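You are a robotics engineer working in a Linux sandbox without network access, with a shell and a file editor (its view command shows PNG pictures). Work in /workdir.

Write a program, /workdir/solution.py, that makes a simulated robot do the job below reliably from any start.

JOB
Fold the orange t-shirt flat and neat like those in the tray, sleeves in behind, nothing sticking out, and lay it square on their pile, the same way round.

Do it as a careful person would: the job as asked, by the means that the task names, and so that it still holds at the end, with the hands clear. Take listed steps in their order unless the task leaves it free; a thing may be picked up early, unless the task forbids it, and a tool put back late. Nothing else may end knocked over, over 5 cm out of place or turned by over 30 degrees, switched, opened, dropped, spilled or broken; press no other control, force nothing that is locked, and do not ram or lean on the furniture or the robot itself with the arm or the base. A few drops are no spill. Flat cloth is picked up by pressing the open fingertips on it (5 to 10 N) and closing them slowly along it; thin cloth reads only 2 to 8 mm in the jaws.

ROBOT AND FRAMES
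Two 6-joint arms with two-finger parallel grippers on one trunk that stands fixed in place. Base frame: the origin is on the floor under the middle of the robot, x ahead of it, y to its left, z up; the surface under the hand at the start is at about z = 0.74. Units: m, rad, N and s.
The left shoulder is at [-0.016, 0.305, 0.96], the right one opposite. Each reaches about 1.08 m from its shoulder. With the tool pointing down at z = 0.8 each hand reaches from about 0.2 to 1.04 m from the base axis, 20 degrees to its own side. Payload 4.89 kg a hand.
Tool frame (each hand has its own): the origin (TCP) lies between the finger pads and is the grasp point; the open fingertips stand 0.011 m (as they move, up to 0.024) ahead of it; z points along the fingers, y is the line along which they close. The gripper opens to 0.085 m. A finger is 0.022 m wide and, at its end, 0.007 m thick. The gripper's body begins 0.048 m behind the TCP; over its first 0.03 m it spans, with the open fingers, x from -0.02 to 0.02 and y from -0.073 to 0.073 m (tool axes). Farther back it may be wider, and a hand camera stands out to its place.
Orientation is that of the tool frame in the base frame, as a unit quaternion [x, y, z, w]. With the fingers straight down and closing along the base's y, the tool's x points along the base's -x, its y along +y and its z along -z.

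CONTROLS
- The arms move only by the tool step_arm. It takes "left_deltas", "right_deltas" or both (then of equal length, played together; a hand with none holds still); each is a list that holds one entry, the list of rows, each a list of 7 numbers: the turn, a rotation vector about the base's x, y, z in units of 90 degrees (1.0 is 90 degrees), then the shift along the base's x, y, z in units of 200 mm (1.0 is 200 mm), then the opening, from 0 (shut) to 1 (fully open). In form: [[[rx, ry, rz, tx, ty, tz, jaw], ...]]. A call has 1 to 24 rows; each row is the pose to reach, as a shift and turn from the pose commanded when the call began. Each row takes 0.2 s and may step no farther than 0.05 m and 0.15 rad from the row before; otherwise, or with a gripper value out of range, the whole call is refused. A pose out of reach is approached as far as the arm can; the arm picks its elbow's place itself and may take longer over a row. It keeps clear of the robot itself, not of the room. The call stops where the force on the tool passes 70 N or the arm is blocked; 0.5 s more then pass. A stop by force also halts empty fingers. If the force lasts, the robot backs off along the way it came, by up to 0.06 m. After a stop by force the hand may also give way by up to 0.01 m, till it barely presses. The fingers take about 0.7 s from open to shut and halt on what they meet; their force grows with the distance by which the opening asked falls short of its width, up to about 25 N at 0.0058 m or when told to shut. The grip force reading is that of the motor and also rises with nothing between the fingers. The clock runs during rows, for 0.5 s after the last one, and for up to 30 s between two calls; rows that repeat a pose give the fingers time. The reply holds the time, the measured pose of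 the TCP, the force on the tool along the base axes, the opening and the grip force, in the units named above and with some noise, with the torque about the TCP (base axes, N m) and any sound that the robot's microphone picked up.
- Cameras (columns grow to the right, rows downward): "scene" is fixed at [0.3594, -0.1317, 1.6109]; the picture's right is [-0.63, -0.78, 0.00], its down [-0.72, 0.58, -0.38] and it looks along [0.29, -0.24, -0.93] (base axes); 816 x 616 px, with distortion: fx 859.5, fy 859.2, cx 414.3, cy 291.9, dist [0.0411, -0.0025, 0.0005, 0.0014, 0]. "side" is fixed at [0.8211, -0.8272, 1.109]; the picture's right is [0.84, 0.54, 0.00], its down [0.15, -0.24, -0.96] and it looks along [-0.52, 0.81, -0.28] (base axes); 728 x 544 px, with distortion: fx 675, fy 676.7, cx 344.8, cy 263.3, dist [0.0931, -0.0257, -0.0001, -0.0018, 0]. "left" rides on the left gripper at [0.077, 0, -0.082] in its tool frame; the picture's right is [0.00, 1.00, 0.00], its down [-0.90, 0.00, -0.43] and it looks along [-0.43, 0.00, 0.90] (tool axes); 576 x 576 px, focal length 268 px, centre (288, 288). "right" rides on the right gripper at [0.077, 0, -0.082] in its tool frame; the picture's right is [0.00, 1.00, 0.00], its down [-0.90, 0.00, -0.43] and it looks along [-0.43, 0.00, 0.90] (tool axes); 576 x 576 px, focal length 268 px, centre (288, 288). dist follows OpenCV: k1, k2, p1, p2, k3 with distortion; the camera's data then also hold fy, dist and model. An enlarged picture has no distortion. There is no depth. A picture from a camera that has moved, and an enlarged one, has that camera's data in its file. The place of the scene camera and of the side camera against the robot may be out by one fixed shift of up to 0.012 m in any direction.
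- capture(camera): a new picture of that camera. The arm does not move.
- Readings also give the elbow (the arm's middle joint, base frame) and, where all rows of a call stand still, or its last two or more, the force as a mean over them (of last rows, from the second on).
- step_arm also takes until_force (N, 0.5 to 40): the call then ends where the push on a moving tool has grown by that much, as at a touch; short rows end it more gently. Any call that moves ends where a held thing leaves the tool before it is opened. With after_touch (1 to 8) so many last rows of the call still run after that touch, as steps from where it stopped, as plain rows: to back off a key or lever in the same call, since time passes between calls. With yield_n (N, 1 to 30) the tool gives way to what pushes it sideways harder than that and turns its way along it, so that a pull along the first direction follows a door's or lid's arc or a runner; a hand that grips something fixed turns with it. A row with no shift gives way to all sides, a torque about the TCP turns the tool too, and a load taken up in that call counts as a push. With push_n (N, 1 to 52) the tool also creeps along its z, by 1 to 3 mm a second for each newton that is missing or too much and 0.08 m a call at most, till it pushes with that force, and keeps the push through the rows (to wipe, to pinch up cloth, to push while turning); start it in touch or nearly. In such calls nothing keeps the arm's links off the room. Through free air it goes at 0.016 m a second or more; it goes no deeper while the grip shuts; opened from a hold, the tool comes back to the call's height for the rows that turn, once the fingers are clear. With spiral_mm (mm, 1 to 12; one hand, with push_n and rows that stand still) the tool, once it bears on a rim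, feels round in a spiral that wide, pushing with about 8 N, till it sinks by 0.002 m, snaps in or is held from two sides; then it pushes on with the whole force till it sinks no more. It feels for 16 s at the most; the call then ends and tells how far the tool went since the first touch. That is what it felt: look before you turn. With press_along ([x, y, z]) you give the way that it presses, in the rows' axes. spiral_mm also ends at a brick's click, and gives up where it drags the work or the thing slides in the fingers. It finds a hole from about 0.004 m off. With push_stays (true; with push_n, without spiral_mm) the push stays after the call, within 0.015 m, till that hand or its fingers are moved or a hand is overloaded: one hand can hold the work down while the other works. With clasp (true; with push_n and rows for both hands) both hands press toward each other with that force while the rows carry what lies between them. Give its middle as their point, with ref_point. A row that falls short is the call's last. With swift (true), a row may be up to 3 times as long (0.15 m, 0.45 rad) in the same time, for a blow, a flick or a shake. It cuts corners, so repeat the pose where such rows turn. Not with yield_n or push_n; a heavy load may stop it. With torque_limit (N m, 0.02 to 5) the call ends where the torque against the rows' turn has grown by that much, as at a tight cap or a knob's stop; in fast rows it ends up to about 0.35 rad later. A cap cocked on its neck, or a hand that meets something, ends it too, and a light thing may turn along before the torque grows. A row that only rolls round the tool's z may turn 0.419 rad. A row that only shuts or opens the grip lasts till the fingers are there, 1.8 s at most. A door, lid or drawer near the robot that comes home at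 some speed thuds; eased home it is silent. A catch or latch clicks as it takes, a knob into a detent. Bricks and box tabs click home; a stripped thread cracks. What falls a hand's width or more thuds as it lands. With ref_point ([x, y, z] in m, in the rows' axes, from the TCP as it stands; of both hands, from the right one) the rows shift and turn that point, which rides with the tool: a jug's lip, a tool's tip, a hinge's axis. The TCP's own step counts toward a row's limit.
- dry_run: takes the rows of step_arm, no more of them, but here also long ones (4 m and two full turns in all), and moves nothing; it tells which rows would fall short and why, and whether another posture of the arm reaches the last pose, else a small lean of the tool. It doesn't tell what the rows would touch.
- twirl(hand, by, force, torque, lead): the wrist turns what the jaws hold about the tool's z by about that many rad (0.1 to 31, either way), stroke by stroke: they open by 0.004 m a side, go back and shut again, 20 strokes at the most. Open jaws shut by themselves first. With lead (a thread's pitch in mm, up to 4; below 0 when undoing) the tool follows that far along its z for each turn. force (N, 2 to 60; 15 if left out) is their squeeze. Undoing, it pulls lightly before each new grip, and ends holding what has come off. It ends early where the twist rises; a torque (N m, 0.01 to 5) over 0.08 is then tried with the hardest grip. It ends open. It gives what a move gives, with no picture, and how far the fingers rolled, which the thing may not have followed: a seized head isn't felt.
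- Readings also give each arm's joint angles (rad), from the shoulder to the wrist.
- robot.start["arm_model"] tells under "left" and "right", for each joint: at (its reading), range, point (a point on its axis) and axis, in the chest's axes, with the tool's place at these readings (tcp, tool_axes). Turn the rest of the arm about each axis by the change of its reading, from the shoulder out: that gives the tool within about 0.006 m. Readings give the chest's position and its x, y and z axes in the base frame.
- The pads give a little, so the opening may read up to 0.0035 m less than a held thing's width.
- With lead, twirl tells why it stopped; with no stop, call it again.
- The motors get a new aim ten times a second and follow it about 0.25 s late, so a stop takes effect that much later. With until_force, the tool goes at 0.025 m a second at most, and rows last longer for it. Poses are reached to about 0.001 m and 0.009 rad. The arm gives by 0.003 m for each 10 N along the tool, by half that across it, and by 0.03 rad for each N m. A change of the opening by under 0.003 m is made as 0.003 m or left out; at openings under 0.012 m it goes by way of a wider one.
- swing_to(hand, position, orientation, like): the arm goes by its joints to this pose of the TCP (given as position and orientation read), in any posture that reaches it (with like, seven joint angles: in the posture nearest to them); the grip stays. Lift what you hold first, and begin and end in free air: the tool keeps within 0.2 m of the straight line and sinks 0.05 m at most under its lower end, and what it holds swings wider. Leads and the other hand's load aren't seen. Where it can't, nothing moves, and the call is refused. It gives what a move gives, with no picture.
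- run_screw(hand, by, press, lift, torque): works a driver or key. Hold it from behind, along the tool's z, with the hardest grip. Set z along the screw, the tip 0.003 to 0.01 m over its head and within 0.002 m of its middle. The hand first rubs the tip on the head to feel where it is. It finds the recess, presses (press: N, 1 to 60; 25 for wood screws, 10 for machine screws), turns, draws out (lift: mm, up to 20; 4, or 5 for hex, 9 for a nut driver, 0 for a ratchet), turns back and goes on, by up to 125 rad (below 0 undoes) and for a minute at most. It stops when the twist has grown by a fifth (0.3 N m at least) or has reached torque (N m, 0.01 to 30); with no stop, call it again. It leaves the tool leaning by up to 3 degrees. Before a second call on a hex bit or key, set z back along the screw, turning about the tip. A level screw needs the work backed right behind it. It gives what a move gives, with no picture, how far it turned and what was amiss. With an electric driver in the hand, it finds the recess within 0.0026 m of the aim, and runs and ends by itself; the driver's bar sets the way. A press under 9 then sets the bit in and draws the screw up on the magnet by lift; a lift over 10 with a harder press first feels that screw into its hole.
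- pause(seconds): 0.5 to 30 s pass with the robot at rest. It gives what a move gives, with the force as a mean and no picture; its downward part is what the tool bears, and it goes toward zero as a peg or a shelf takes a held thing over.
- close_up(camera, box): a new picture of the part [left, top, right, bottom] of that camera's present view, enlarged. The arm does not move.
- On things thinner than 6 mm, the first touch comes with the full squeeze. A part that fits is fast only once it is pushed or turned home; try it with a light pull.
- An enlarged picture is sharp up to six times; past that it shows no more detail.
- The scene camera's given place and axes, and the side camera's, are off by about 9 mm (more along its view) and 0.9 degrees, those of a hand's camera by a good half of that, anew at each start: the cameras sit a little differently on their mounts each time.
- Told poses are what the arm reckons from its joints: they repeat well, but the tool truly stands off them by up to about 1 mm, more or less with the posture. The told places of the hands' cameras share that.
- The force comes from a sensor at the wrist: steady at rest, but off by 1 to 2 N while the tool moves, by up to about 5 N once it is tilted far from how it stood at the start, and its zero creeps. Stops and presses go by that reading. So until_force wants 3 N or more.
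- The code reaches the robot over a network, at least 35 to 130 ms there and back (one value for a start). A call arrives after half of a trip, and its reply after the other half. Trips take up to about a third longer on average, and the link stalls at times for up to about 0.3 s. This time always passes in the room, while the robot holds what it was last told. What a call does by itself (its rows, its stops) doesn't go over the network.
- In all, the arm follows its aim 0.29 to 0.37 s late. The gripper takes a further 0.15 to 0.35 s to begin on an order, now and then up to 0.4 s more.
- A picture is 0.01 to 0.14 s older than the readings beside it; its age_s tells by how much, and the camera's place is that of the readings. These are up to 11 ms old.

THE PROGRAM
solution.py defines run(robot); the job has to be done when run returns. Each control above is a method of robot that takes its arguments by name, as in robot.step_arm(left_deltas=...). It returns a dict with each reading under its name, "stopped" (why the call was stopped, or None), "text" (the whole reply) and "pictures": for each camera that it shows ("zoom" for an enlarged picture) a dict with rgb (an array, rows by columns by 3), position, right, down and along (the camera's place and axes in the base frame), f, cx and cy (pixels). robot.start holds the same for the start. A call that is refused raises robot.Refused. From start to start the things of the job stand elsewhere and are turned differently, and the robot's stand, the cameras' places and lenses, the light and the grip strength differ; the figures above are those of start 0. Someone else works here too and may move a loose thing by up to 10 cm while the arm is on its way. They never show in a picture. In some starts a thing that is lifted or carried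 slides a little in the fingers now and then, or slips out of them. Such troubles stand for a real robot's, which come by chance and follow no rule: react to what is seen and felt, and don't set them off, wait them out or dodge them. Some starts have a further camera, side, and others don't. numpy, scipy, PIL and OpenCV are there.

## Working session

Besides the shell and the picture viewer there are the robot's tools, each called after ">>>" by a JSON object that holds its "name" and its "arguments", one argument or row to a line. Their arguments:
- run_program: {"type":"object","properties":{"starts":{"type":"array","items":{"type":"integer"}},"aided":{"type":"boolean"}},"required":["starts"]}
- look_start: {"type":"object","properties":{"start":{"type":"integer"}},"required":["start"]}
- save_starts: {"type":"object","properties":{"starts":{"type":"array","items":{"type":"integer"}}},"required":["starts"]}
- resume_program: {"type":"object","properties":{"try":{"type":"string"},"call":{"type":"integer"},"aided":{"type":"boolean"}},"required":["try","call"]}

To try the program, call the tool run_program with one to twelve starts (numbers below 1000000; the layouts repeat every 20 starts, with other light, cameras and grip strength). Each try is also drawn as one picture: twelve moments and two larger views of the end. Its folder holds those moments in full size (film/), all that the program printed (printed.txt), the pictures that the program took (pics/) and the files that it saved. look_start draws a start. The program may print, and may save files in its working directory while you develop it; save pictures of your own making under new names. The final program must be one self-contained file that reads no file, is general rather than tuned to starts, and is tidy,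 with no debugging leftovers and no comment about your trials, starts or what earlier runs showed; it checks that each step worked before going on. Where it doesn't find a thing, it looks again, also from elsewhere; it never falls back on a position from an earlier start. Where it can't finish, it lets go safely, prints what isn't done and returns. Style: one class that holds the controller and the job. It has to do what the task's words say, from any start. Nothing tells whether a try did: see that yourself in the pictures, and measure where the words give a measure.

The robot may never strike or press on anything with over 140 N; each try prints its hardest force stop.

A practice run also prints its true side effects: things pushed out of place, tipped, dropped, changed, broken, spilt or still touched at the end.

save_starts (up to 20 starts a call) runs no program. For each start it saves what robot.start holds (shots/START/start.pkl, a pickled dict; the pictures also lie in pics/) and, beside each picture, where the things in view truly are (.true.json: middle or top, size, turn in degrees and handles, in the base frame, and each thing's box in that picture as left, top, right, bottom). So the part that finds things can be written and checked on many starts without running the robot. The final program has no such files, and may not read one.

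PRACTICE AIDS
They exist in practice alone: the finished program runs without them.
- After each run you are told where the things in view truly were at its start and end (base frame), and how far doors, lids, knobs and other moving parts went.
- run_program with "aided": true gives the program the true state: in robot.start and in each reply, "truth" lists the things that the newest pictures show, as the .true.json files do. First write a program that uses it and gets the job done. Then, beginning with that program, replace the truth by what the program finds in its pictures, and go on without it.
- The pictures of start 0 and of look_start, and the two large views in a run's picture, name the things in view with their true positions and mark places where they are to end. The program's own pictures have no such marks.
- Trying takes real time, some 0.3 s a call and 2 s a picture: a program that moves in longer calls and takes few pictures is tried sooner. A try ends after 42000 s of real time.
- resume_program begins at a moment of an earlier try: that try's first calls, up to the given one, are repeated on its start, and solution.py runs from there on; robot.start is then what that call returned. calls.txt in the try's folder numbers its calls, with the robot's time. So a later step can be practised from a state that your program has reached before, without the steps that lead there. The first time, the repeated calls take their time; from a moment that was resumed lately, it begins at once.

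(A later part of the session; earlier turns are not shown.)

View /workdir/view/a.png

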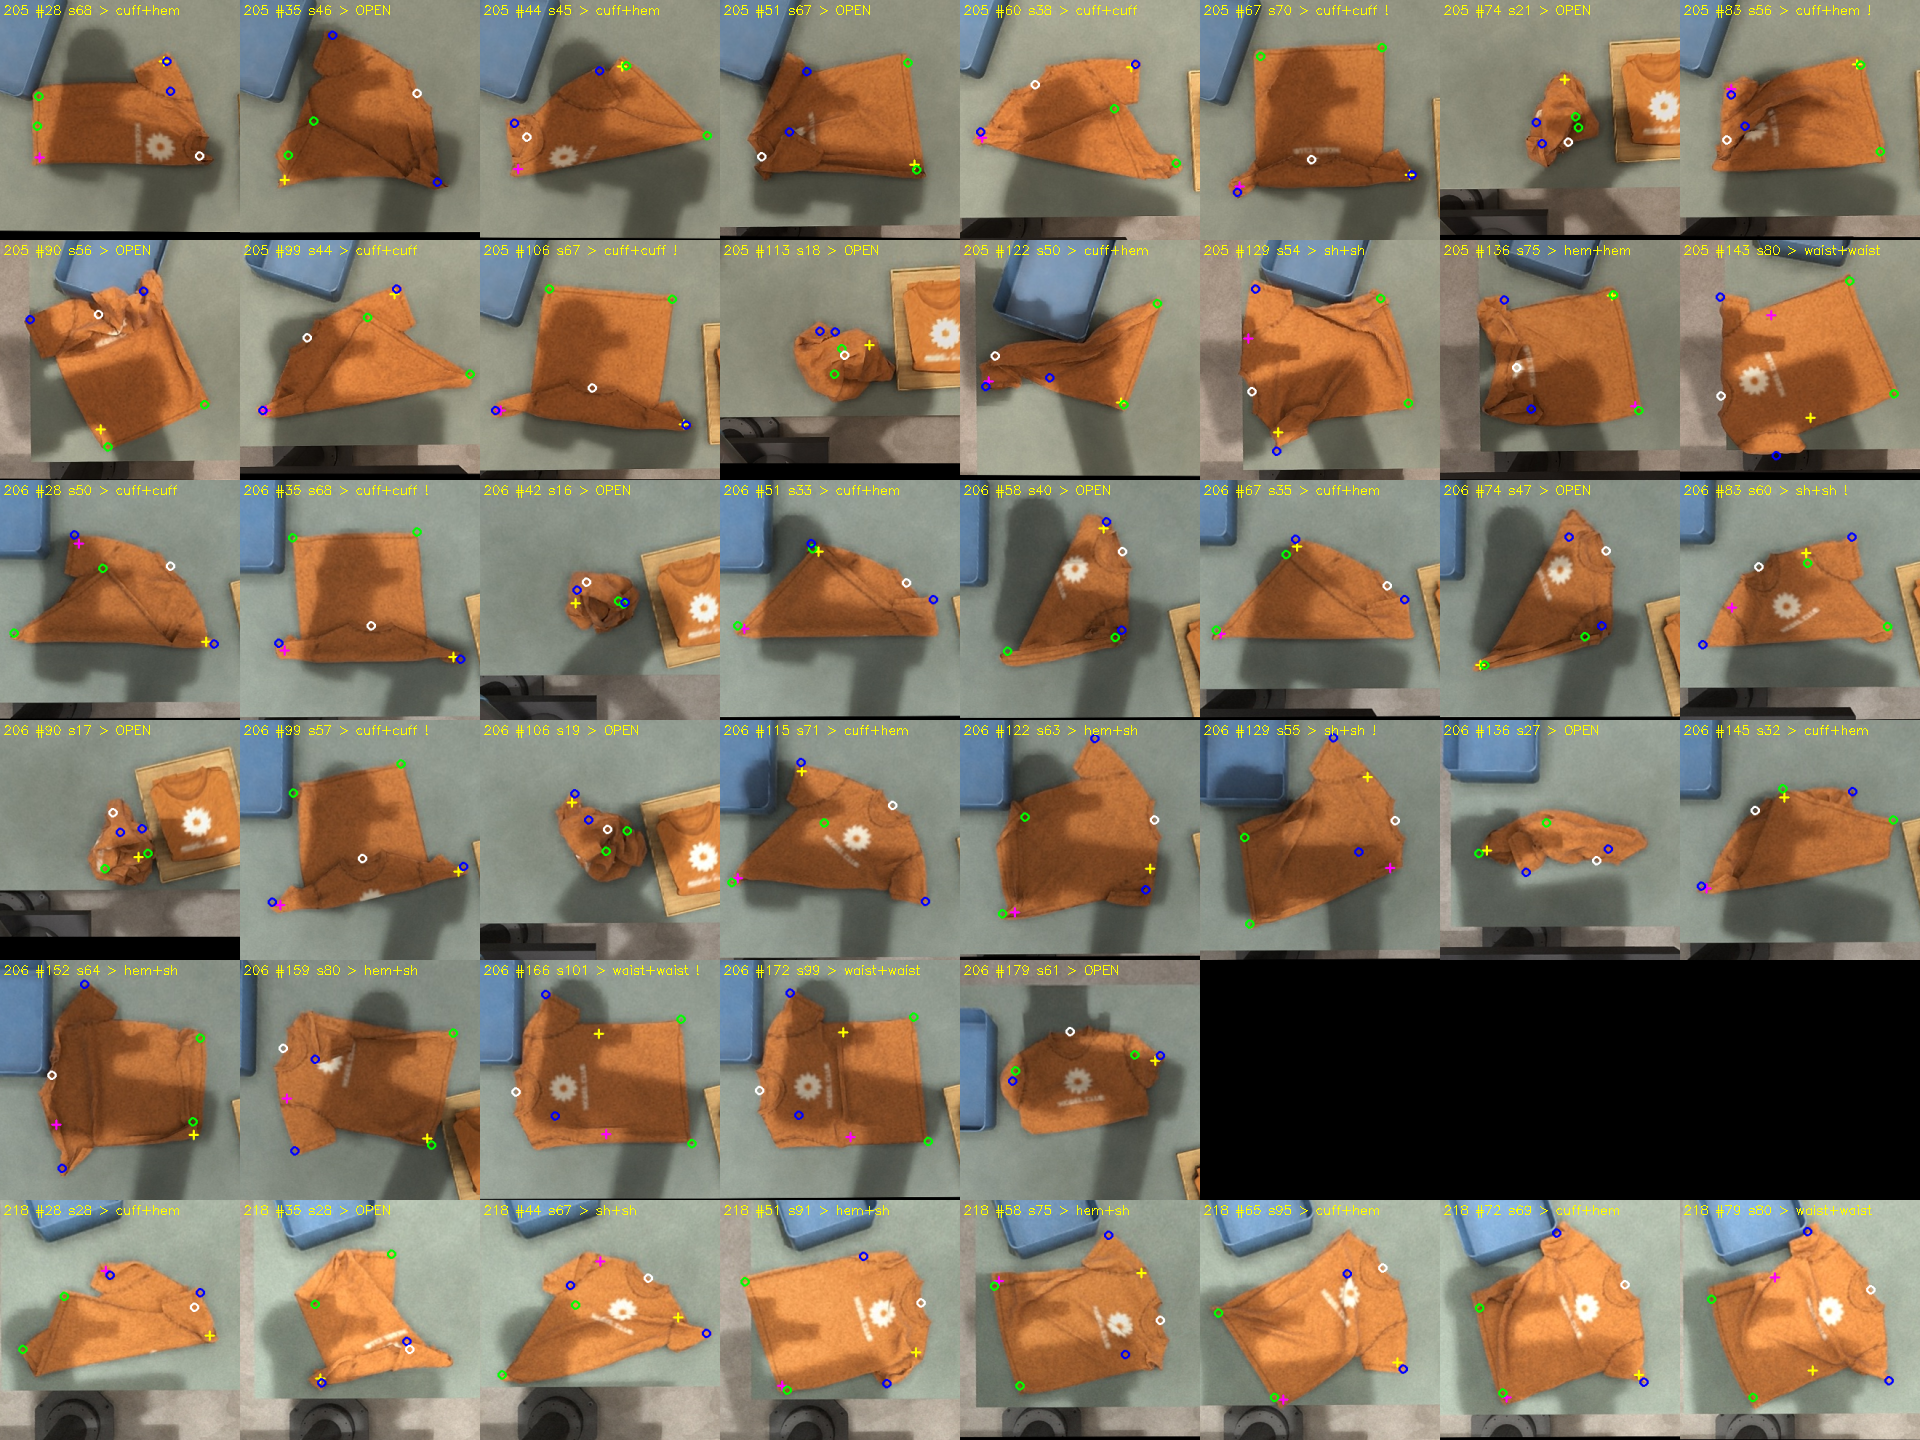

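View /workdir/view/b.png

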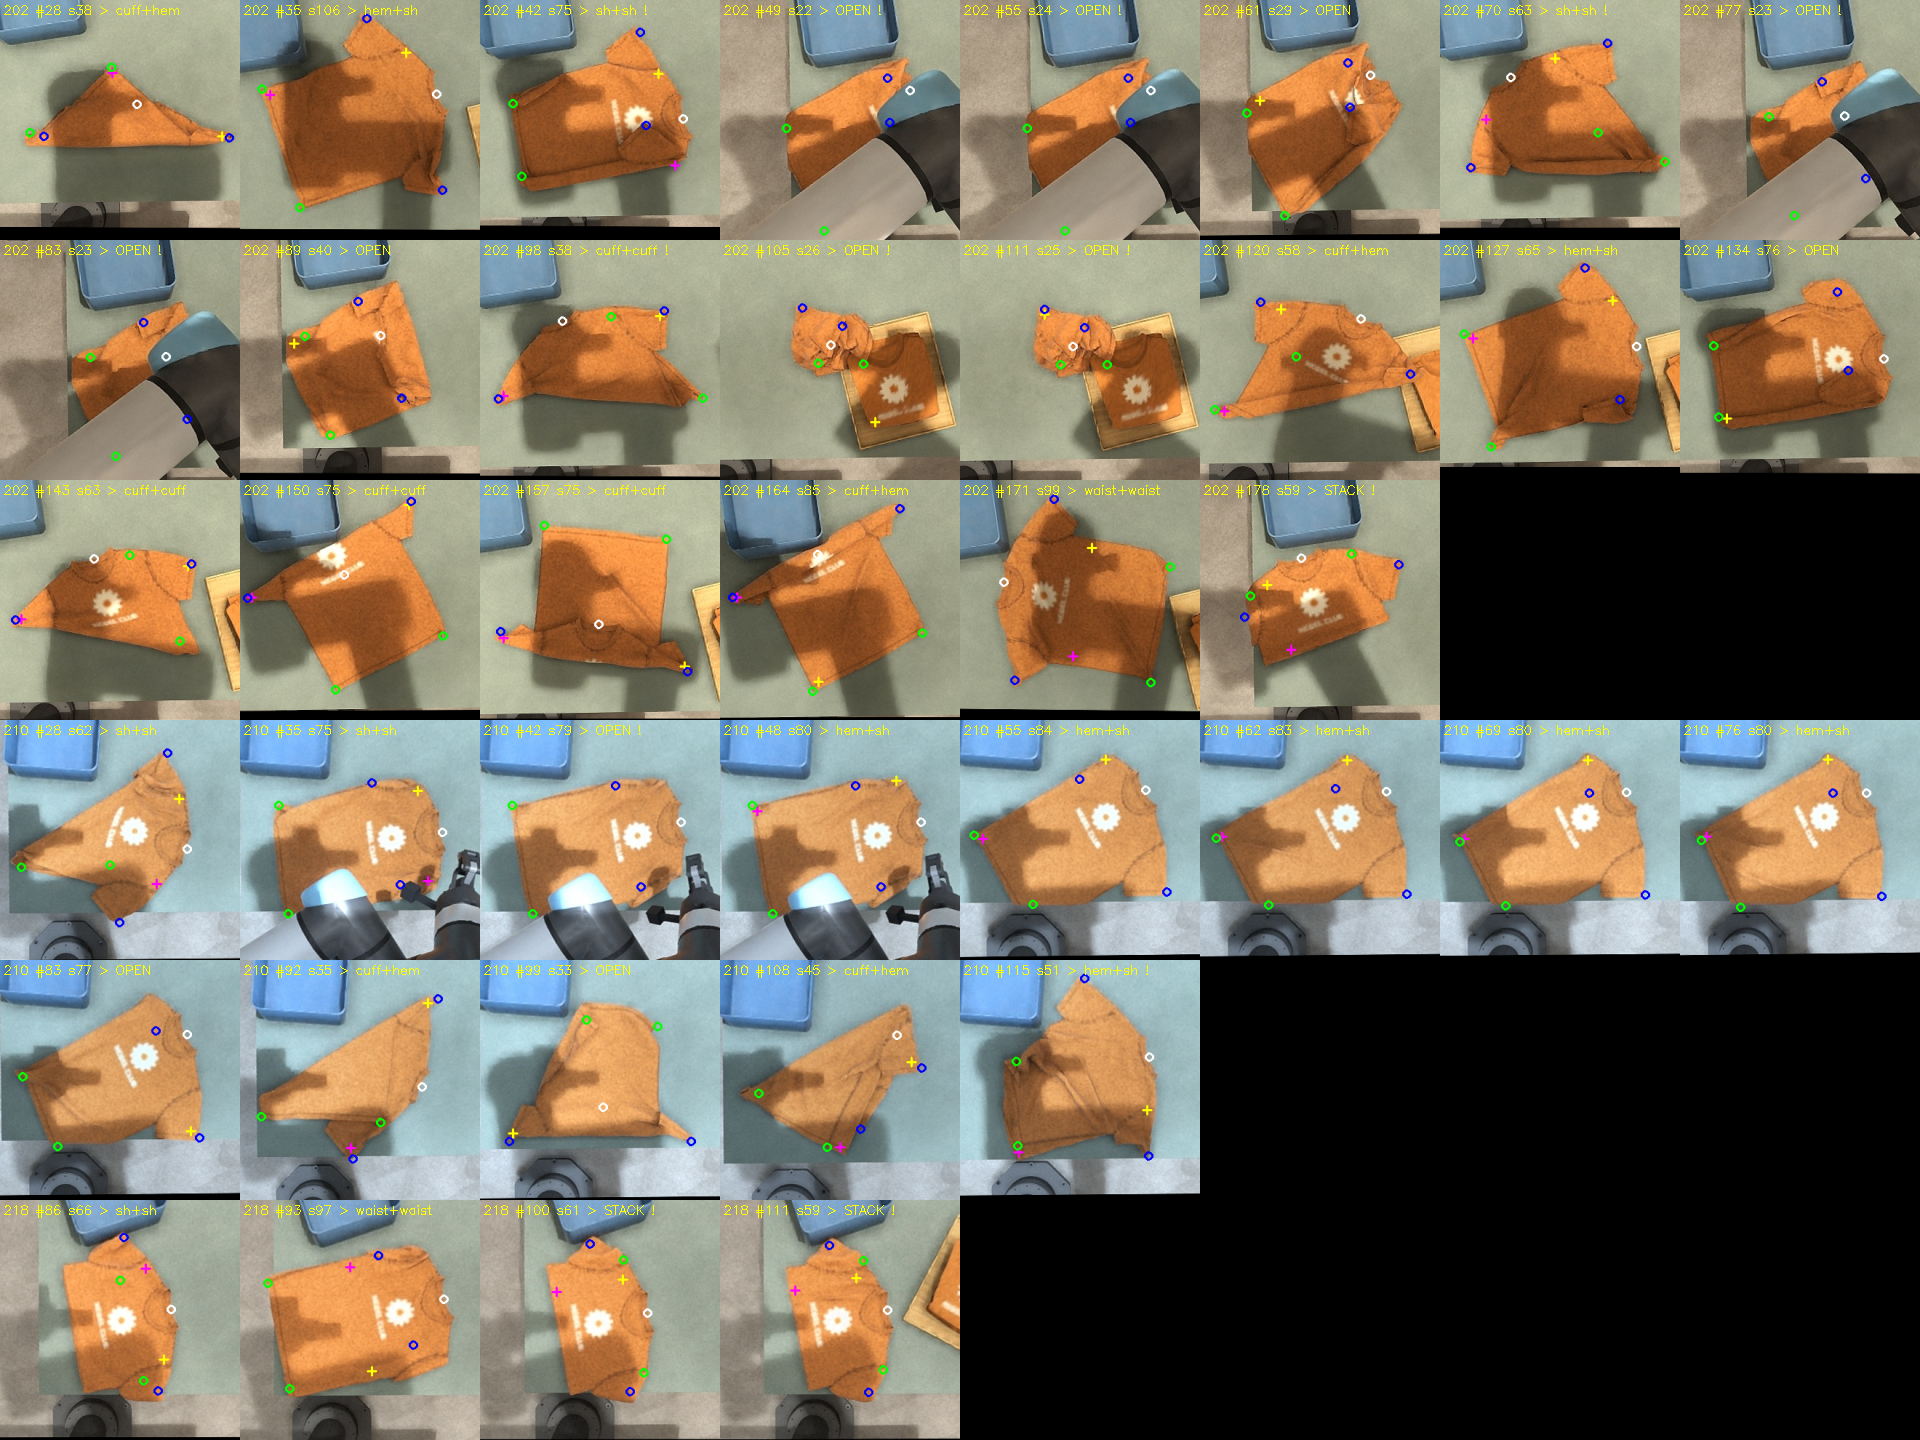

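```bash
cd /workdir && ls && wc -l src/*.py && cat src/a_head.py
```

```text
dev
pics
runs
shots
solution.py
src
src_009
src_021
start0
view
  192 src/a_head.py
  259 src/b_motion.py
  285 src/c_vision.py
  226 src/d_spread.py
  217 src/e_fold.py
  140 src/x_base.py
   27 src/x_exp.py
   92 src/z_dev.py
 1438 total
"""Spread a crumpled t-shirt, fold it, and lay it on the pile in the tray.

The right hand's camera does the looking.  Its pictures are warped onto a map of the table, where
the shirt is matched with its flat pattern.  The shirt is hung from two corners and laid out again
until it lies flat and face up, then hung by its waist and laid down in half, hem underneath.  The
tray is slid within reach of both arms, the shirt is hung by one side and lowered onto the pile so
that both sleeves turn in behind, and the tray is slid back.
"""
import itertools

import cv2
import numpy as np
from scipy.optimize import least_squares
from scipy.spatial.transform import Rotation

HANDS = ("left", "right")
INWARD = {"left": -1.0, "right": 1.0}
DOWN = Rotation.from_quat([0, 1, 0, 0])
QUARTER = np.pi / 2

# The arms (m).
UPPER_ARM, FOREARM, STRETCHED = 0.425, 0.392, 0.80
SIDE_STEP, WRIST, HAND = 0.134, 0.100, 0.266     # sideways offset, wrist link, wrist to fingertip
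FINGERTIP = 0.024                                # shut fingertips ahead of the TCP
TOO_NEAR, TOO_FAR = 0.31, 1.075                  # a fingertip's distance from its arm's base
TWIST = 2.85                                     # how far a hand may turn against its arm (rad)
TRANSIT = 0.16                                   # fingertips this high pass over all that is on the table

# The map: rows run from far to near, columns from left to right.
CELL, FAR, LEFT, MAP_SIZE = 0.002, 1.35, 0.40, (850, 630)
BINS = 24                                        # directions that an edge is sorted into

# Half of the flat shirt, as (along from the hem, across from the middle).
HEM_AND_SIDE = [(0, 0), (0, 0.168), (0.27, 0.177)]
SLEEVE = [(0.27, 0.177), (0.255, 0.212), (0.335, 0.272), (0.42, 0.15)]
YOKE = [(0.42, 0.15), (0.462, 0.07), (0.475, 0.056), (0.464, 0.025), (0.464, 0)]
SEAMS = [[(0.016, 0), (0.016, 0.155)], [(0.285, 0.17), (0.325, 0.148), (0.37, 0.143), (0.41, 0.148)], [(0.449, 0), (0.452, 0.04)]]
PRINT = [(0.34, 0.025), (0.315, 0), (0.365, 0), (0.282, 0.01), (0.282, 0.03), (0.282, 0.05)]
BEYOND = [(-0.03, 0), (-0.03, 0.2), (0.17, 0.21), (0.2, 0.29), (0.33, 0.32), (0.45, 0.29), (0.5, 0.17), (0.505, 0)]
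BODY = [(0, 0.05), (0, 0.168), (0.09, 0.17), (0.18, 0.174), (0.26, 0.2), (0.34, 0.21), (0.42, 0.16), (0.475, 0.056),
        (0.38, 0.06), (0.24, 0.06), (0.1, 0.06)]  # points on the shirt with its sleeves drooping
EMBLEM = 0.34                                    # how far along the middle of the printed emblem is
SIDE_FOLD = 0.105                                # how far across the sides are turned under

# Where the shirt may be pinched: along, across, and the way that the fingers close.
GRIPS = {"hem": (0.018, 0.15, 0.8), "waist": (0.232, 0.148, 0.0), "cuff": (0.39, 0.2, 2.45), "shoulder": (0.416, 0.128, 2.05)}

# Pairs of grips that it may be hung by: whether they are on the same side, and how poorly that spreads it.
HOLDS = [("hem", "hem", -1, 0.0), ("hem", "cuff", 1, 0.3), ("shoulder", "shoulder", -1, 0.4), ("hem", "shoulder", 1, 0.5),
         ("cuff", "cuff", -1, 0.5), ("waist", "waist", -1, 0.0)]


def heading(angle):
    return np.stack([np.cos(angle), np.sin(angle)], -1)


def bearing(vector):
    return np.arctan2(vector[..., 1], vector[..., 0])


def wrap(angle, period=2 * np.pi):
    return (angle + period / 2) % period - period / 2


def length_of(vector):
    return np.linalg.norm(vector, axis=-1)


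def lack(amount, wanted):
    return np.maximum(0.0, wanted - amount)


def grid(*axes):
    return np.stack(np.meshgrid(*axes, indexing="ij"), -1).reshape(-1, len(axes))


def joined(xy, third):
    """Points with a height, or frames: points with an angle."""
    xy = np.asarray(xy, float)
    return np.concatenate([xy, np.broadcast_to(third, xy.shape[:-1])[..., None]], -1)


def placed(frame, points):
    """Points given as (along, across) in a frame (x, y, angle), as points on the table."""
    points = np.asarray(points, float)
    return frame[..., :2] + points[..., :1] * heading(frame[..., 2]) + points[..., 1:] * heading(frame[..., 2] + QUARTER)


def within(frame, points):
    """The reverse of placed."""
    offset = np.asarray(points) - frame[..., :2]
    return np.stack([np.sum(offset * heading(frame[..., 2] + turn), -1) for turn in (0, QUARTER)], -1)


def shifted(frame, along=0.0, across=0.0, turn=0.0):
    return joined(placed(frame, (along, across)), frame[..., 2] + turn)


def between(right, left):
    """The frame midway between two points that points from the first to the second."""
    right, left = np.asarray(right), np.asarray(left)
    return joined((right + left) / 2, QUARTER + wrap(bearing(left - right) - QUARTER))


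def abreast(frame, hold, h, lean=0.0, **rest):
    """A station with both hands on a frame that points from the right one to the left one, leaning to its left."""
    return {hand: dict(rest, xy=placed(frame, (-INWARD[hand] * hold["half"], 0)), h=h, yaw=frame[..., 2] + hold["twist"][hand],
                       lean=placed(frame * (0, 0, 1), (-INWARD[hand] * hold["splay"], lean))) for hand in HANDS}


def mirrored(half):
    return np.array(list(half) + [(u, -v) for u, v in reversed(half)])


def grip_of(name, side):
    """A grip on one side of the pattern, as (along, across, closing)."""
    return np.multiply(GRIPS[name], (1, side, side))


def rectangle(size):
    return np.array([(1, 1), (1, -1), (-1, -1), (-1, 1)]) * size / 2


def probes(line, sides=(1, -1), step=0.016):
    """Rows of (along, across, outward angle), evenly spaced on a line of the pattern."""
    rows = [(*point, bearing(np.subtract(b, a)) + QUARTER) for a, b in zip(line, line[1:])
            for point in np.linspace(a, b, 2 * max(1, round(length_of(np.subtract(b, a)) / step)) + 1)[1::2]]
    return np.vstack([np.multiply(rows, (1, side, side)) for side in sides])


def cells(points):
    """Map coordinates (column, row) of points on the table."""
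    return (np.array([LEFT, FAR]) - np.asarray(points)[..., ::-1]) / CELL


def points_of(mask):
    return np.column_stack([FAR - rows * CELL, LEFT - columns * CELL])


def drawn(polygon):
    mask = np.zeros(MAP_SIZE[::-1], np.uint8)
    return cv2.fillPoly(mask, [np.round(cells(polygon) * 8).astype(np.int32)], 1, shift=3) > 0


def disc(centre, radius):
    return drawn(centre + radius * heading(np.arange(0, 2 * np.pi, 0.2)))


def sampled(layer, points):
    index = np.clip(np.round(cells(points)).astype(int), 0, np.array(MAP_SIZE) - 1)
    return layer[index[..., 1], index[..., 0]]


def morphed(mask, operation, radius):
    size = 2 * max(1, round(radius / CELL)) + 1
    return cv2.morphologyEx(mask.astype(np.uint8), operation, cv2.getStructuringElement(cv2.MORPH_ELLIPSE, (size, size))) > 0


def rim_of(mask):
    return mask & ~morphed(mask, cv2.MORPH_ERODE, CELL)


def patches(mask):
    """The outlines of a mask's patches, the largest first."""
    outlines = cv2.findContours(mask.astype(np.uint8), cv2.RETR_EXTERNAL, cv2.CHAIN_APPROX_SIMPLE)[0]
    return sorted(outlines, key=cv2.contourArea, reverse=True)


def filled(outlines):
    return cv2.drawContours(np.zeros(MAP_SIZE[::-1], np.uint8), outlines, -1, 1, cv2.FILLED) > 0


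def largest(mask):
    """The largest patch of a mask, with its holes filled."""
    return filled(patches(mask)[:1])


def hulls(outlines):
    return filled([cv2.convexHull(outline) for outline in outlines])


def depth_in(mask):
    """Each cell's distance from the rim of a mask, negative outside."""
    inside, outside = (cv2.distanceTransform(m.astype(np.uint8), cv2.DIST_L2, 5) for m in (mask, ~mask))
    return np.clip((inside - outside) * CELL, -1, 1)


def area(mask):
    return np.count_nonzero(mask) * CELL ** 2
```

```bash
cd /workdir && cat src/b_motion.py
```

```text
class ShirtFolder:
    """The controller and the job.

    A spot is a hand's pose: fingertips at xy and h over the table, turned by yaw, the wrist leaning
    along lean, opened to jaw.  A station gives a spot, or changes to it, for one hand or both.
    A step that goes wrong raises RuntimeError; the job then goes on from a new look.
    """

    def __init__(self, robot):
        self.robot = robot
        self.reading = start = robot.start
        self.table = 0.74
        self.shoulder = {hand: np.add(start["chest position"], start["arm_model"][hand]["point"][0]) for hand in HANDS}
        self.sent = {hand: self.measured(hand) for hand in HANDS}
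        self.at = {hand: dict(xy=position[:2], h=position[2] - FINGERTIP - self.table, jaw=1.0, lean=np.zeros(2),
                              yaw=(turn * DOWN.inv()).as_euler("zyx")[0])
                   for hand, (position, turn) in self.sent.items()}
        self.middle = (self.at["left"]["xy"] + self.at["right"]["xy"]) / 2 + (0.15, -0.1)
        self.mount = np.zeros(6)             # correction of the right camera's turn and place
        self.tint = None                     # the table's colour
        self.edge = self.room = None         # maps of the distance from the table's edge and from other things
        self.tray = self.tray_size = None    # the tray's frame and size
        self.tray_home = None                # where the tray belongs, while it is slid in
        self.pile = self.pile_size = None    # the pile's frame within the tray's, and its size
        self.pile_top = 0.04
        self.plans = {}                      # the lays worth trying, by the grips held, the sense and whether they end face up
        self.history = []                    # how the shirt has been held so far
        self.ends = []                       # where the hands last laid it down

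    # ------------------------------------------------------------------ a model of the arms

    def reach(self, hand, xy, h):
        """The arm's bearing, and the outward tilt that the hand needs (below 0: has to spare)."""
        away = np.asarray(xy) - self.shoulder[hand][:2]
        distance = np.maximum(length_of(away), SIDE_STEP + 0.01)
        out, up = np.sqrt(distance ** 2 - SIDE_STEP ** 2), self.table + h - self.shoulder[hand][2]
        span, hand_span = np.hypot(out, up), np.hypot(WRIST, HAND)
        cosine = (span ** 2 + hand_span ** 2 - STRETCHED ** 2) / (2 * span * hand_span)
        tilt = np.arctan2(out, -up) - np.arccos(np.clip(cosine, -1, 1)) - np.arctan2(WRIST, HAND)
        return bearing(away) - INWARD[hand] * np.arcsin(SIDE_STEP / distance), tilt

    def spare(self, hand, xy, h):
        """How far a place lies inside an arm's reach."""
        distance = length_of(np.asarray(xy) - self.shoulder[hand][:2])
        return np.minimum(TOO_FAR - np.hypot(distance, self.table + h - self.shoulder[hand][2]), distance - TOO_NEAR)

    def tool_axes(self, hand, spot):
        """The tool's x and z at a spot, leaning no more and no less than the arm's reach allows."""
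        pan, tilt = self.reach(hand, spot["xy"], spot["h"])
        outward = np.sum(spot["lean"] * heading(pan), -1)
        least = np.minimum(0.0, (TOO_NEAR - length_of(spot["xy"] - self.shoulder[hand][:2])) / HAND)
        allowed = np.minimum(np.maximum(outward, least), -tilt - 0.2 * length_of(spot["lean"]))
        lean = spot["lean"] + heading(pan) * (allowed - outward)[..., None]
        angle, side = length_of(lean), heading(bearing(lean))
        back = -heading(np.clip(spot["yaw"], pan - TWIST, pan + TWIST))
        part = np.sum(back * side, -1)
        return (joined(back + side * (part * (np.cos(angle) - 1))[..., None], -part * np.sin(angle)),
                joined(-side * np.sin(angle)[..., None], -np.cos(angle)))

    def tool_pose(self, hand, spot):
        x, z = self.tool_axes(hand, spot)
        return joined(spot["xy"], self.table + spot["h"]) - FINGERTIP * z, Rotation.from_matrix(np.column_stack([x, np.cross(z, x), z]))

    def balls(self, hand, spot):
        """The arm at a spot as a chain of balls: their middles and radii.  The last two are the camera, with the hand either way round."""
        x, z = self.tool_axes(hand, spot)
        tip, shoulder = joined(spot["xy"], self.table + spot["h"]), self.shoulder[hand]
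        wrist = tip - HAND * z
        pan = self.reach(hand, wrist[..., :2], 0.0)[0]
        out, side = joined(heading(pan), 0.0), joined(heading(pan + QUARTER), 0.0)
        link, offset, y = np.cross(side, z), INWARD[hand] * SIDE_STEP * side, np.cross(z, x)
        knee = wrist + WRIST * link / length_of(link)[..., None]
        arm = knee - offset - shoulder
        span = np.minimum(length_of(arm), UPPER_ARM + FOREARM)
        rise = np.arctan2(arm[..., 2], np.sum(arm * out, -1)) + np.arccos(
            np.clip((span ** 2 + UPPER_ARM ** 2 - FOREARM ** 2) / (2 * span * UPPER_ARM), -1, 1))
        elbow = shoulder + UPPER_ARM * joined(np.cos(rise)[..., None] * heading(pan), np.sin(rise))
        links = [(shoulder + offset, elbow + offset, 0.065, 7), (elbow, knee - offset, 0.055, 7), (knee - offset / 2, knee, 0.05, 2),
                 (wrist, tip - 0.14 * z, 0.052, 3), (tip - 0.085 * z - 0.035 * y, tip - 0.085 * z + 0.035 * y, 0.03, 2),
                 (tip - 0.02 * z, tip, 0.025, 1), (tip - 0.114 * z + 0.08 * x, tip - 0.114 * z - 0.08 * x, 0.035, 2)]
        return (np.concatenate([np.linspace(a, b, count, axis=-2, dtype=np.float32) for a, b, _, count in links], -2),
                np.concatenate([[radius] * count for _, _, radius, count in links], dtype=np.float32))

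    def tray_gap(self, points, tray):
        beyond = abs(within(tray, points)) - self.tray_size / 2
        return length_of(np.maximum(beyond, 0)) + np.minimum(beyond.max(-1), 0)

    def rehearse(self, stations, tray):
        """The least room (m) that stations leave the arms, and by how much to turn each hand for that.

        A hand may work either way round.  The spots may hold arrays, to try many plans at once.
        """
        ways, chains = [], []
        for hand in stations[0]:
            shape = max((np.shape(station[hand]["xy"]) for station in stations), key=len)
            path = {key: np.array([np.broadcast_to(station[hand][key], size) for station in stations])
                    for key, size in (("xy", shape), ("lean", shape), ("h", shape[:-1]), ("yaw", shape[:-1]))}
            twist = path["yaw"] - self.reach(hand, path["xy"], 0.0)[0]
            mean = (twist.max(0) + twist.min(0)) / 2
            turns = [wrap(mean, np.pi) - mean, wrap(wrap(mean, np.pi) + np.pi) - mean]
            path["yaw"] = path["yaw"] + turns[0]
            middles, radii = self.balls(hand, path)
            chains.append(middles)
            xy, height = middles[..., :2], middles[..., 2] - self.table
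            free = np.hypot(np.maximum(sampled(self.room, xy), 0), np.maximum(height - 0.09, 0))
            if tray is not None:
                free = np.minimum(free, np.hypot(np.maximum(self.tray_gap(xy, tray), 0), np.maximum(height - 0.03, 0)))
            free[..., -2:] = np.minimum(free, height)[..., -2:]
            tilt = np.arccos(-self.tool_axes(hand, path)[1][..., 2])
            room = np.minimum(self.spare(hand, path["xy"], path["h"]), 0.1 * (0.62 + 10 * np.maximum(path["h"], 0) - tilt))
            ways.append([(np.min([room, (free - radii)[..., used].min(-1), 0.1 * (TWIST + 0.1 - abs(twist + turn))], axis=(0, 1)), turn, used)
                         for turn, used in zip(turns, (np.delete(np.arange(len(radii)), unused) for unused in (-1, -2)))])
        first, second = chains[0], np.swapaxes(chains[-1], -1, -2)
        squares = np.sum(first ** 2, -1, keepdims=True) + np.sum(second ** 2, -2, keepdims=True) - 2 * first @ second
        gaps = np.sqrt(abs(squares).min(0)) - radii - radii[:, None] + (0.01 if len(chains) == 2 else np.inf)
        rooms, turns = [], []
        for way in itertools.product(*ways):
            room = np.min([gaps[..., way[0][2][:, None], way[-1][2]].min((-2, -1))] + [one[0] for one in way], axis=0)
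            rooms.append(np.minimum(room, 0.035) - 0.002 * sum(abs(wrap(one[1])) > 1 for one in way))
            turns.append([one[1] for one in way])
        return np.max(rooms, axis=0), dict(zip(stations[0], np.choose(np.argmax(rooms, axis=0), turns)))

    def prepared(self, stations, tray):
        """Stations with each hand the better way round."""
        room, turns = self.rehearse(stations, tray)
        if room < -0.015:
            raise RuntimeError("the arms have no room for the next move")
        return self.turned(stations, turns)

    @staticmethod
    def turned(stations, turns):
        return [{hand: dict(spot, yaw=spot["yaw"] + turns[hand]) for hand, spot in station.items()} for station in stations]

    # ------------------------------------------------------------------ moving

    def measured(self, hand):
        return np.array(self.reading[hand + "_position"]), Rotation.from_quat(self.reading[hand + "_orientation"])

    def play(self, rows, **options):
        """Send rows of (position, turn, jaw) for one hand or both."""
        for first in range(0, len(next(iter(rows.values()))), 24):
            part = {hand: poses[first:first + 24] for hand, poses in rows.items()}
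            deltas = {hand + "_deltas": [[[*((turn * self.sent[hand][1].inv()).as_rotvec() / QUARTER).tolist(),
                                           *((position - self.sent[hand][0]) / 0.2).tolist(), float(jaw)]
                                          for position, turn, jaw in poses]] for hand, poses in part.items()}
            try:
                self.reading = self.robot.step_arm(**deltas, **options)
            except self.robot.Refused as refusal:
                raise RuntimeError("a move was refused: %s" % refusal)
            for hand, poses in part.items():
                position, turn, self.at[hand]["jaw"] = poses[-1]
                miss = length_of(position - self.measured(hand)[0])
                off_course = self.reading["stopped"] or "push_n" in options or miss > 0.008
                self.sent[hand] = self.measured(hand) if off_course else (position, turn)
                if off_course:
                    tip = self.sent[hand][0] + self.sent[hand][1].apply([0, 0, FINGERTIP])
                    self.at[hand].update(xy=tip[:2], h=tip[2] - self.table)
            if self.reading["stopped"]:
                break
        return self.reading["stopped"]

    def move(self, stations, **options):
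        """Go through stations.  Their spots may also give a speed and a least number of rows."""
        rows = {hand: [] for hand in stations[0]}
        pose = {hand: self.sent[hand] for hand in rows}
        for station in stations:
            pace = next(iter(station.values()))
            step, twist = 0.2 * pace.get("speed", 0.5), 0.135
            if step > 0.049:
                options["swift"], twist = True, min(3.5 * step, 0.4)
            lines = {}
            for hand, changes in station.items():
                old = self.at[hand]
                self.at[hand] = new = {key: np.asarray(changes.get(key, old[key]), float) for key in old}
                spots = [{key: old[key] + s * (new[key] - old[key]) for key in old} for s in np.linspace(0, 1, 17)]
                lines[hand] = [(*pose[hand], old["jaw"])] + [(*self.tool_pose(hand, s), s["jaw"]) for s in spots[1:]]
                pose[hand] = lines[hand][-1][:2]
            effort = np.max([[max(length_of(b[0] - a[0]) / step, (b[1] * a[1].inv()).magnitude() / twist, 1e-3)
                              for a, b in zip(line, line[1:])] for line in lines.values()], axis=0)
            effort = np.append(0, np.cumsum(effort))
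            count = max(pace.get("rows", 1), int(np.ceil(effort[-1])))
            for s in np.interp(np.arange(1, count + 1) / count * effort[-1], effort, np.arange(17)):
                i = min(int(s), 15)
                for hand, line in lines.items():
                    (p, r, j), (q, t, k) = line[i:i + 2]
                    turn = Rotation.from_rotvec((t * r.inv()).as_rotvec() * (s - i)) * r
                    rows[hand].append((p + (s - i) * (q - p), turn, np.clip(j + (s - i) * (k - j), 0, 1)))
        stopped = self.play(rows, **options)
        if stopped and "until_force" not in options:
            raise RuntimeError("a move was stopped: " + stopped)
        return stopped

    def go(self, hand, *spots, **options):
        return self.move([{hand: spot} for spot in spots], **options)

    def travel(self, hand, *spots):
        """Go on by way of a height that clears everything."""
        self.go(hand, *[dict(h=TRANSIT, speed=0.24)] * int(self.at[hand]["h"] < TRANSIT - 0.01), *spots)

    def park(self, hand="left"):
        """Take a hand out of the other one's way."""
        xy = self.shoulder[hand][:2] + ((0.42, 0.0) if hand == "left" else (0.38, -0.28))
        if length_of(self.at[hand]["xy"] - xy) > 0.01:
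            self.travel(hand, dict(xy=xy, h=0.4, yaw=-0.3, jaw=1, lean=(0, 0), speed=0.6))

    def levelled(self, hand, spot):
        """A spot that leans, where the arm's reach calls for it, only in the way that keeps both fingertips level."""
        pan, tilt = self.reach(hand, spot["xy"], 0.0)
        share = np.cos(spot["yaw"] - pan)
        lean = -np.sign(share) * np.minimum(1.3, (tilt + 0.02) / np.maximum(abs(share) - 0.2, 0.05))
        return dict(spot, lean=np.where((tilt > -0.02)[..., None], heading(spot["yaw"]) * lean[..., None], spot["lean"]))

    def spot_for(self, hand, grip):
        """The spot for a grip (x, y, closing), with the fingers closing as nearly that way as the arm's reach allows."""
        pan, tilt = self.reach(hand, grip[..., :2], 0.0)
        twist = wrap(grip[..., 2] - QUARTER - pan, np.pi)
        yaw = pan + np.where(tilt > -0.02, np.clip(twist, -0.35, 0.35), twist)
        return self.levelled(hand, dict(xy=grip[..., :2], h=0.0, yaw=yaw, jaw=0.45, lean=np.zeros(2)))

    def pinch(self, spots, view=None, least=0.001):
        """Press the open fingertips on the cloth, close them, and check that they hold at least so much of it."""
        for hand in sorted(spots, reverse=True):
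            self.travel(hand, dict(spots[hand], h=TRANSIT, speed=0.5))
            if hand == "right" and view:
                self.confirm(view, spots[hand]["xy"])
        self.move([{hand: dict(h=0.11, speed=0.2) for hand in spots}])
        self.move([{hand: dict(h=spot["h"] + 0.003 + 0.011 * length_of(spot["lean"]), speed=0.1) for hand, spot in spots.items()}],
                  until_force=6)
        if max(self.at[hand]["h"] - spot["h"] for hand, spot in spots.items()) > 0.05:
            raise RuntimeError("something is in the way of the hands")
        jaws = [1, 1, 1, 1, 0.85, 0.7, 0.55, 0.4, 0.2, 0, 0]
        for _ in range(3):
            rows = {hand: [(self.sent[hand][0] + joined(0.0012 * (i % 2) * heading(spot["yaw"]), 0.0), self.sent[hand][1], spot["jaw"] * jaw)
                           for i, jaw in enumerate(jaws)] for hand, spot in spots.items()}
            if not self.play(rows, push_n=8, press_along=[0, 0, -1]):
                break
            jaws = [0, 0]
        self.check_hold(spots, least)

    def check_hold(self, hands, least=0.001):
        for hand in hands:
            if self.reading[hand + "_width"] < least:
                raise RuntimeError("the %s hand holds too little cloth" % hand)

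    def release(self, hands):
        """Open the hands where they are and lift them off the cloth."""
        self.move([{hand: dict(jaw=0.45, h=max(self.at[hand]["h"] + rise, least), rows=rows, speed=0.24) for hand in hands}
                   for rise, least, rows in ((0.004, 0, 3), (0.008, 0, 2), (0.02, TRANSIT, 1))])

    def feel_table(self, xy):
        self.travel("right", dict(xy=xy, h=TRANSIT, yaw=0, jaw=0, lean=(0, 0)), dict(h=0.1, speed=0.24))
        self.go("right", dict(h=0.02, speed=0.1), until_force=5)
        if self.reading["stopped"] or not self.go("right", dict(h=-0.03, speed=0.02), until_force=4):
            raise RuntimeError("the table was not felt")
        rise = float(self.at["right"]["h"])
        self.table += rise
        for hand in HANDS:
            self.at[hand]["h"] = self.at[hand]["h"] - rise
```

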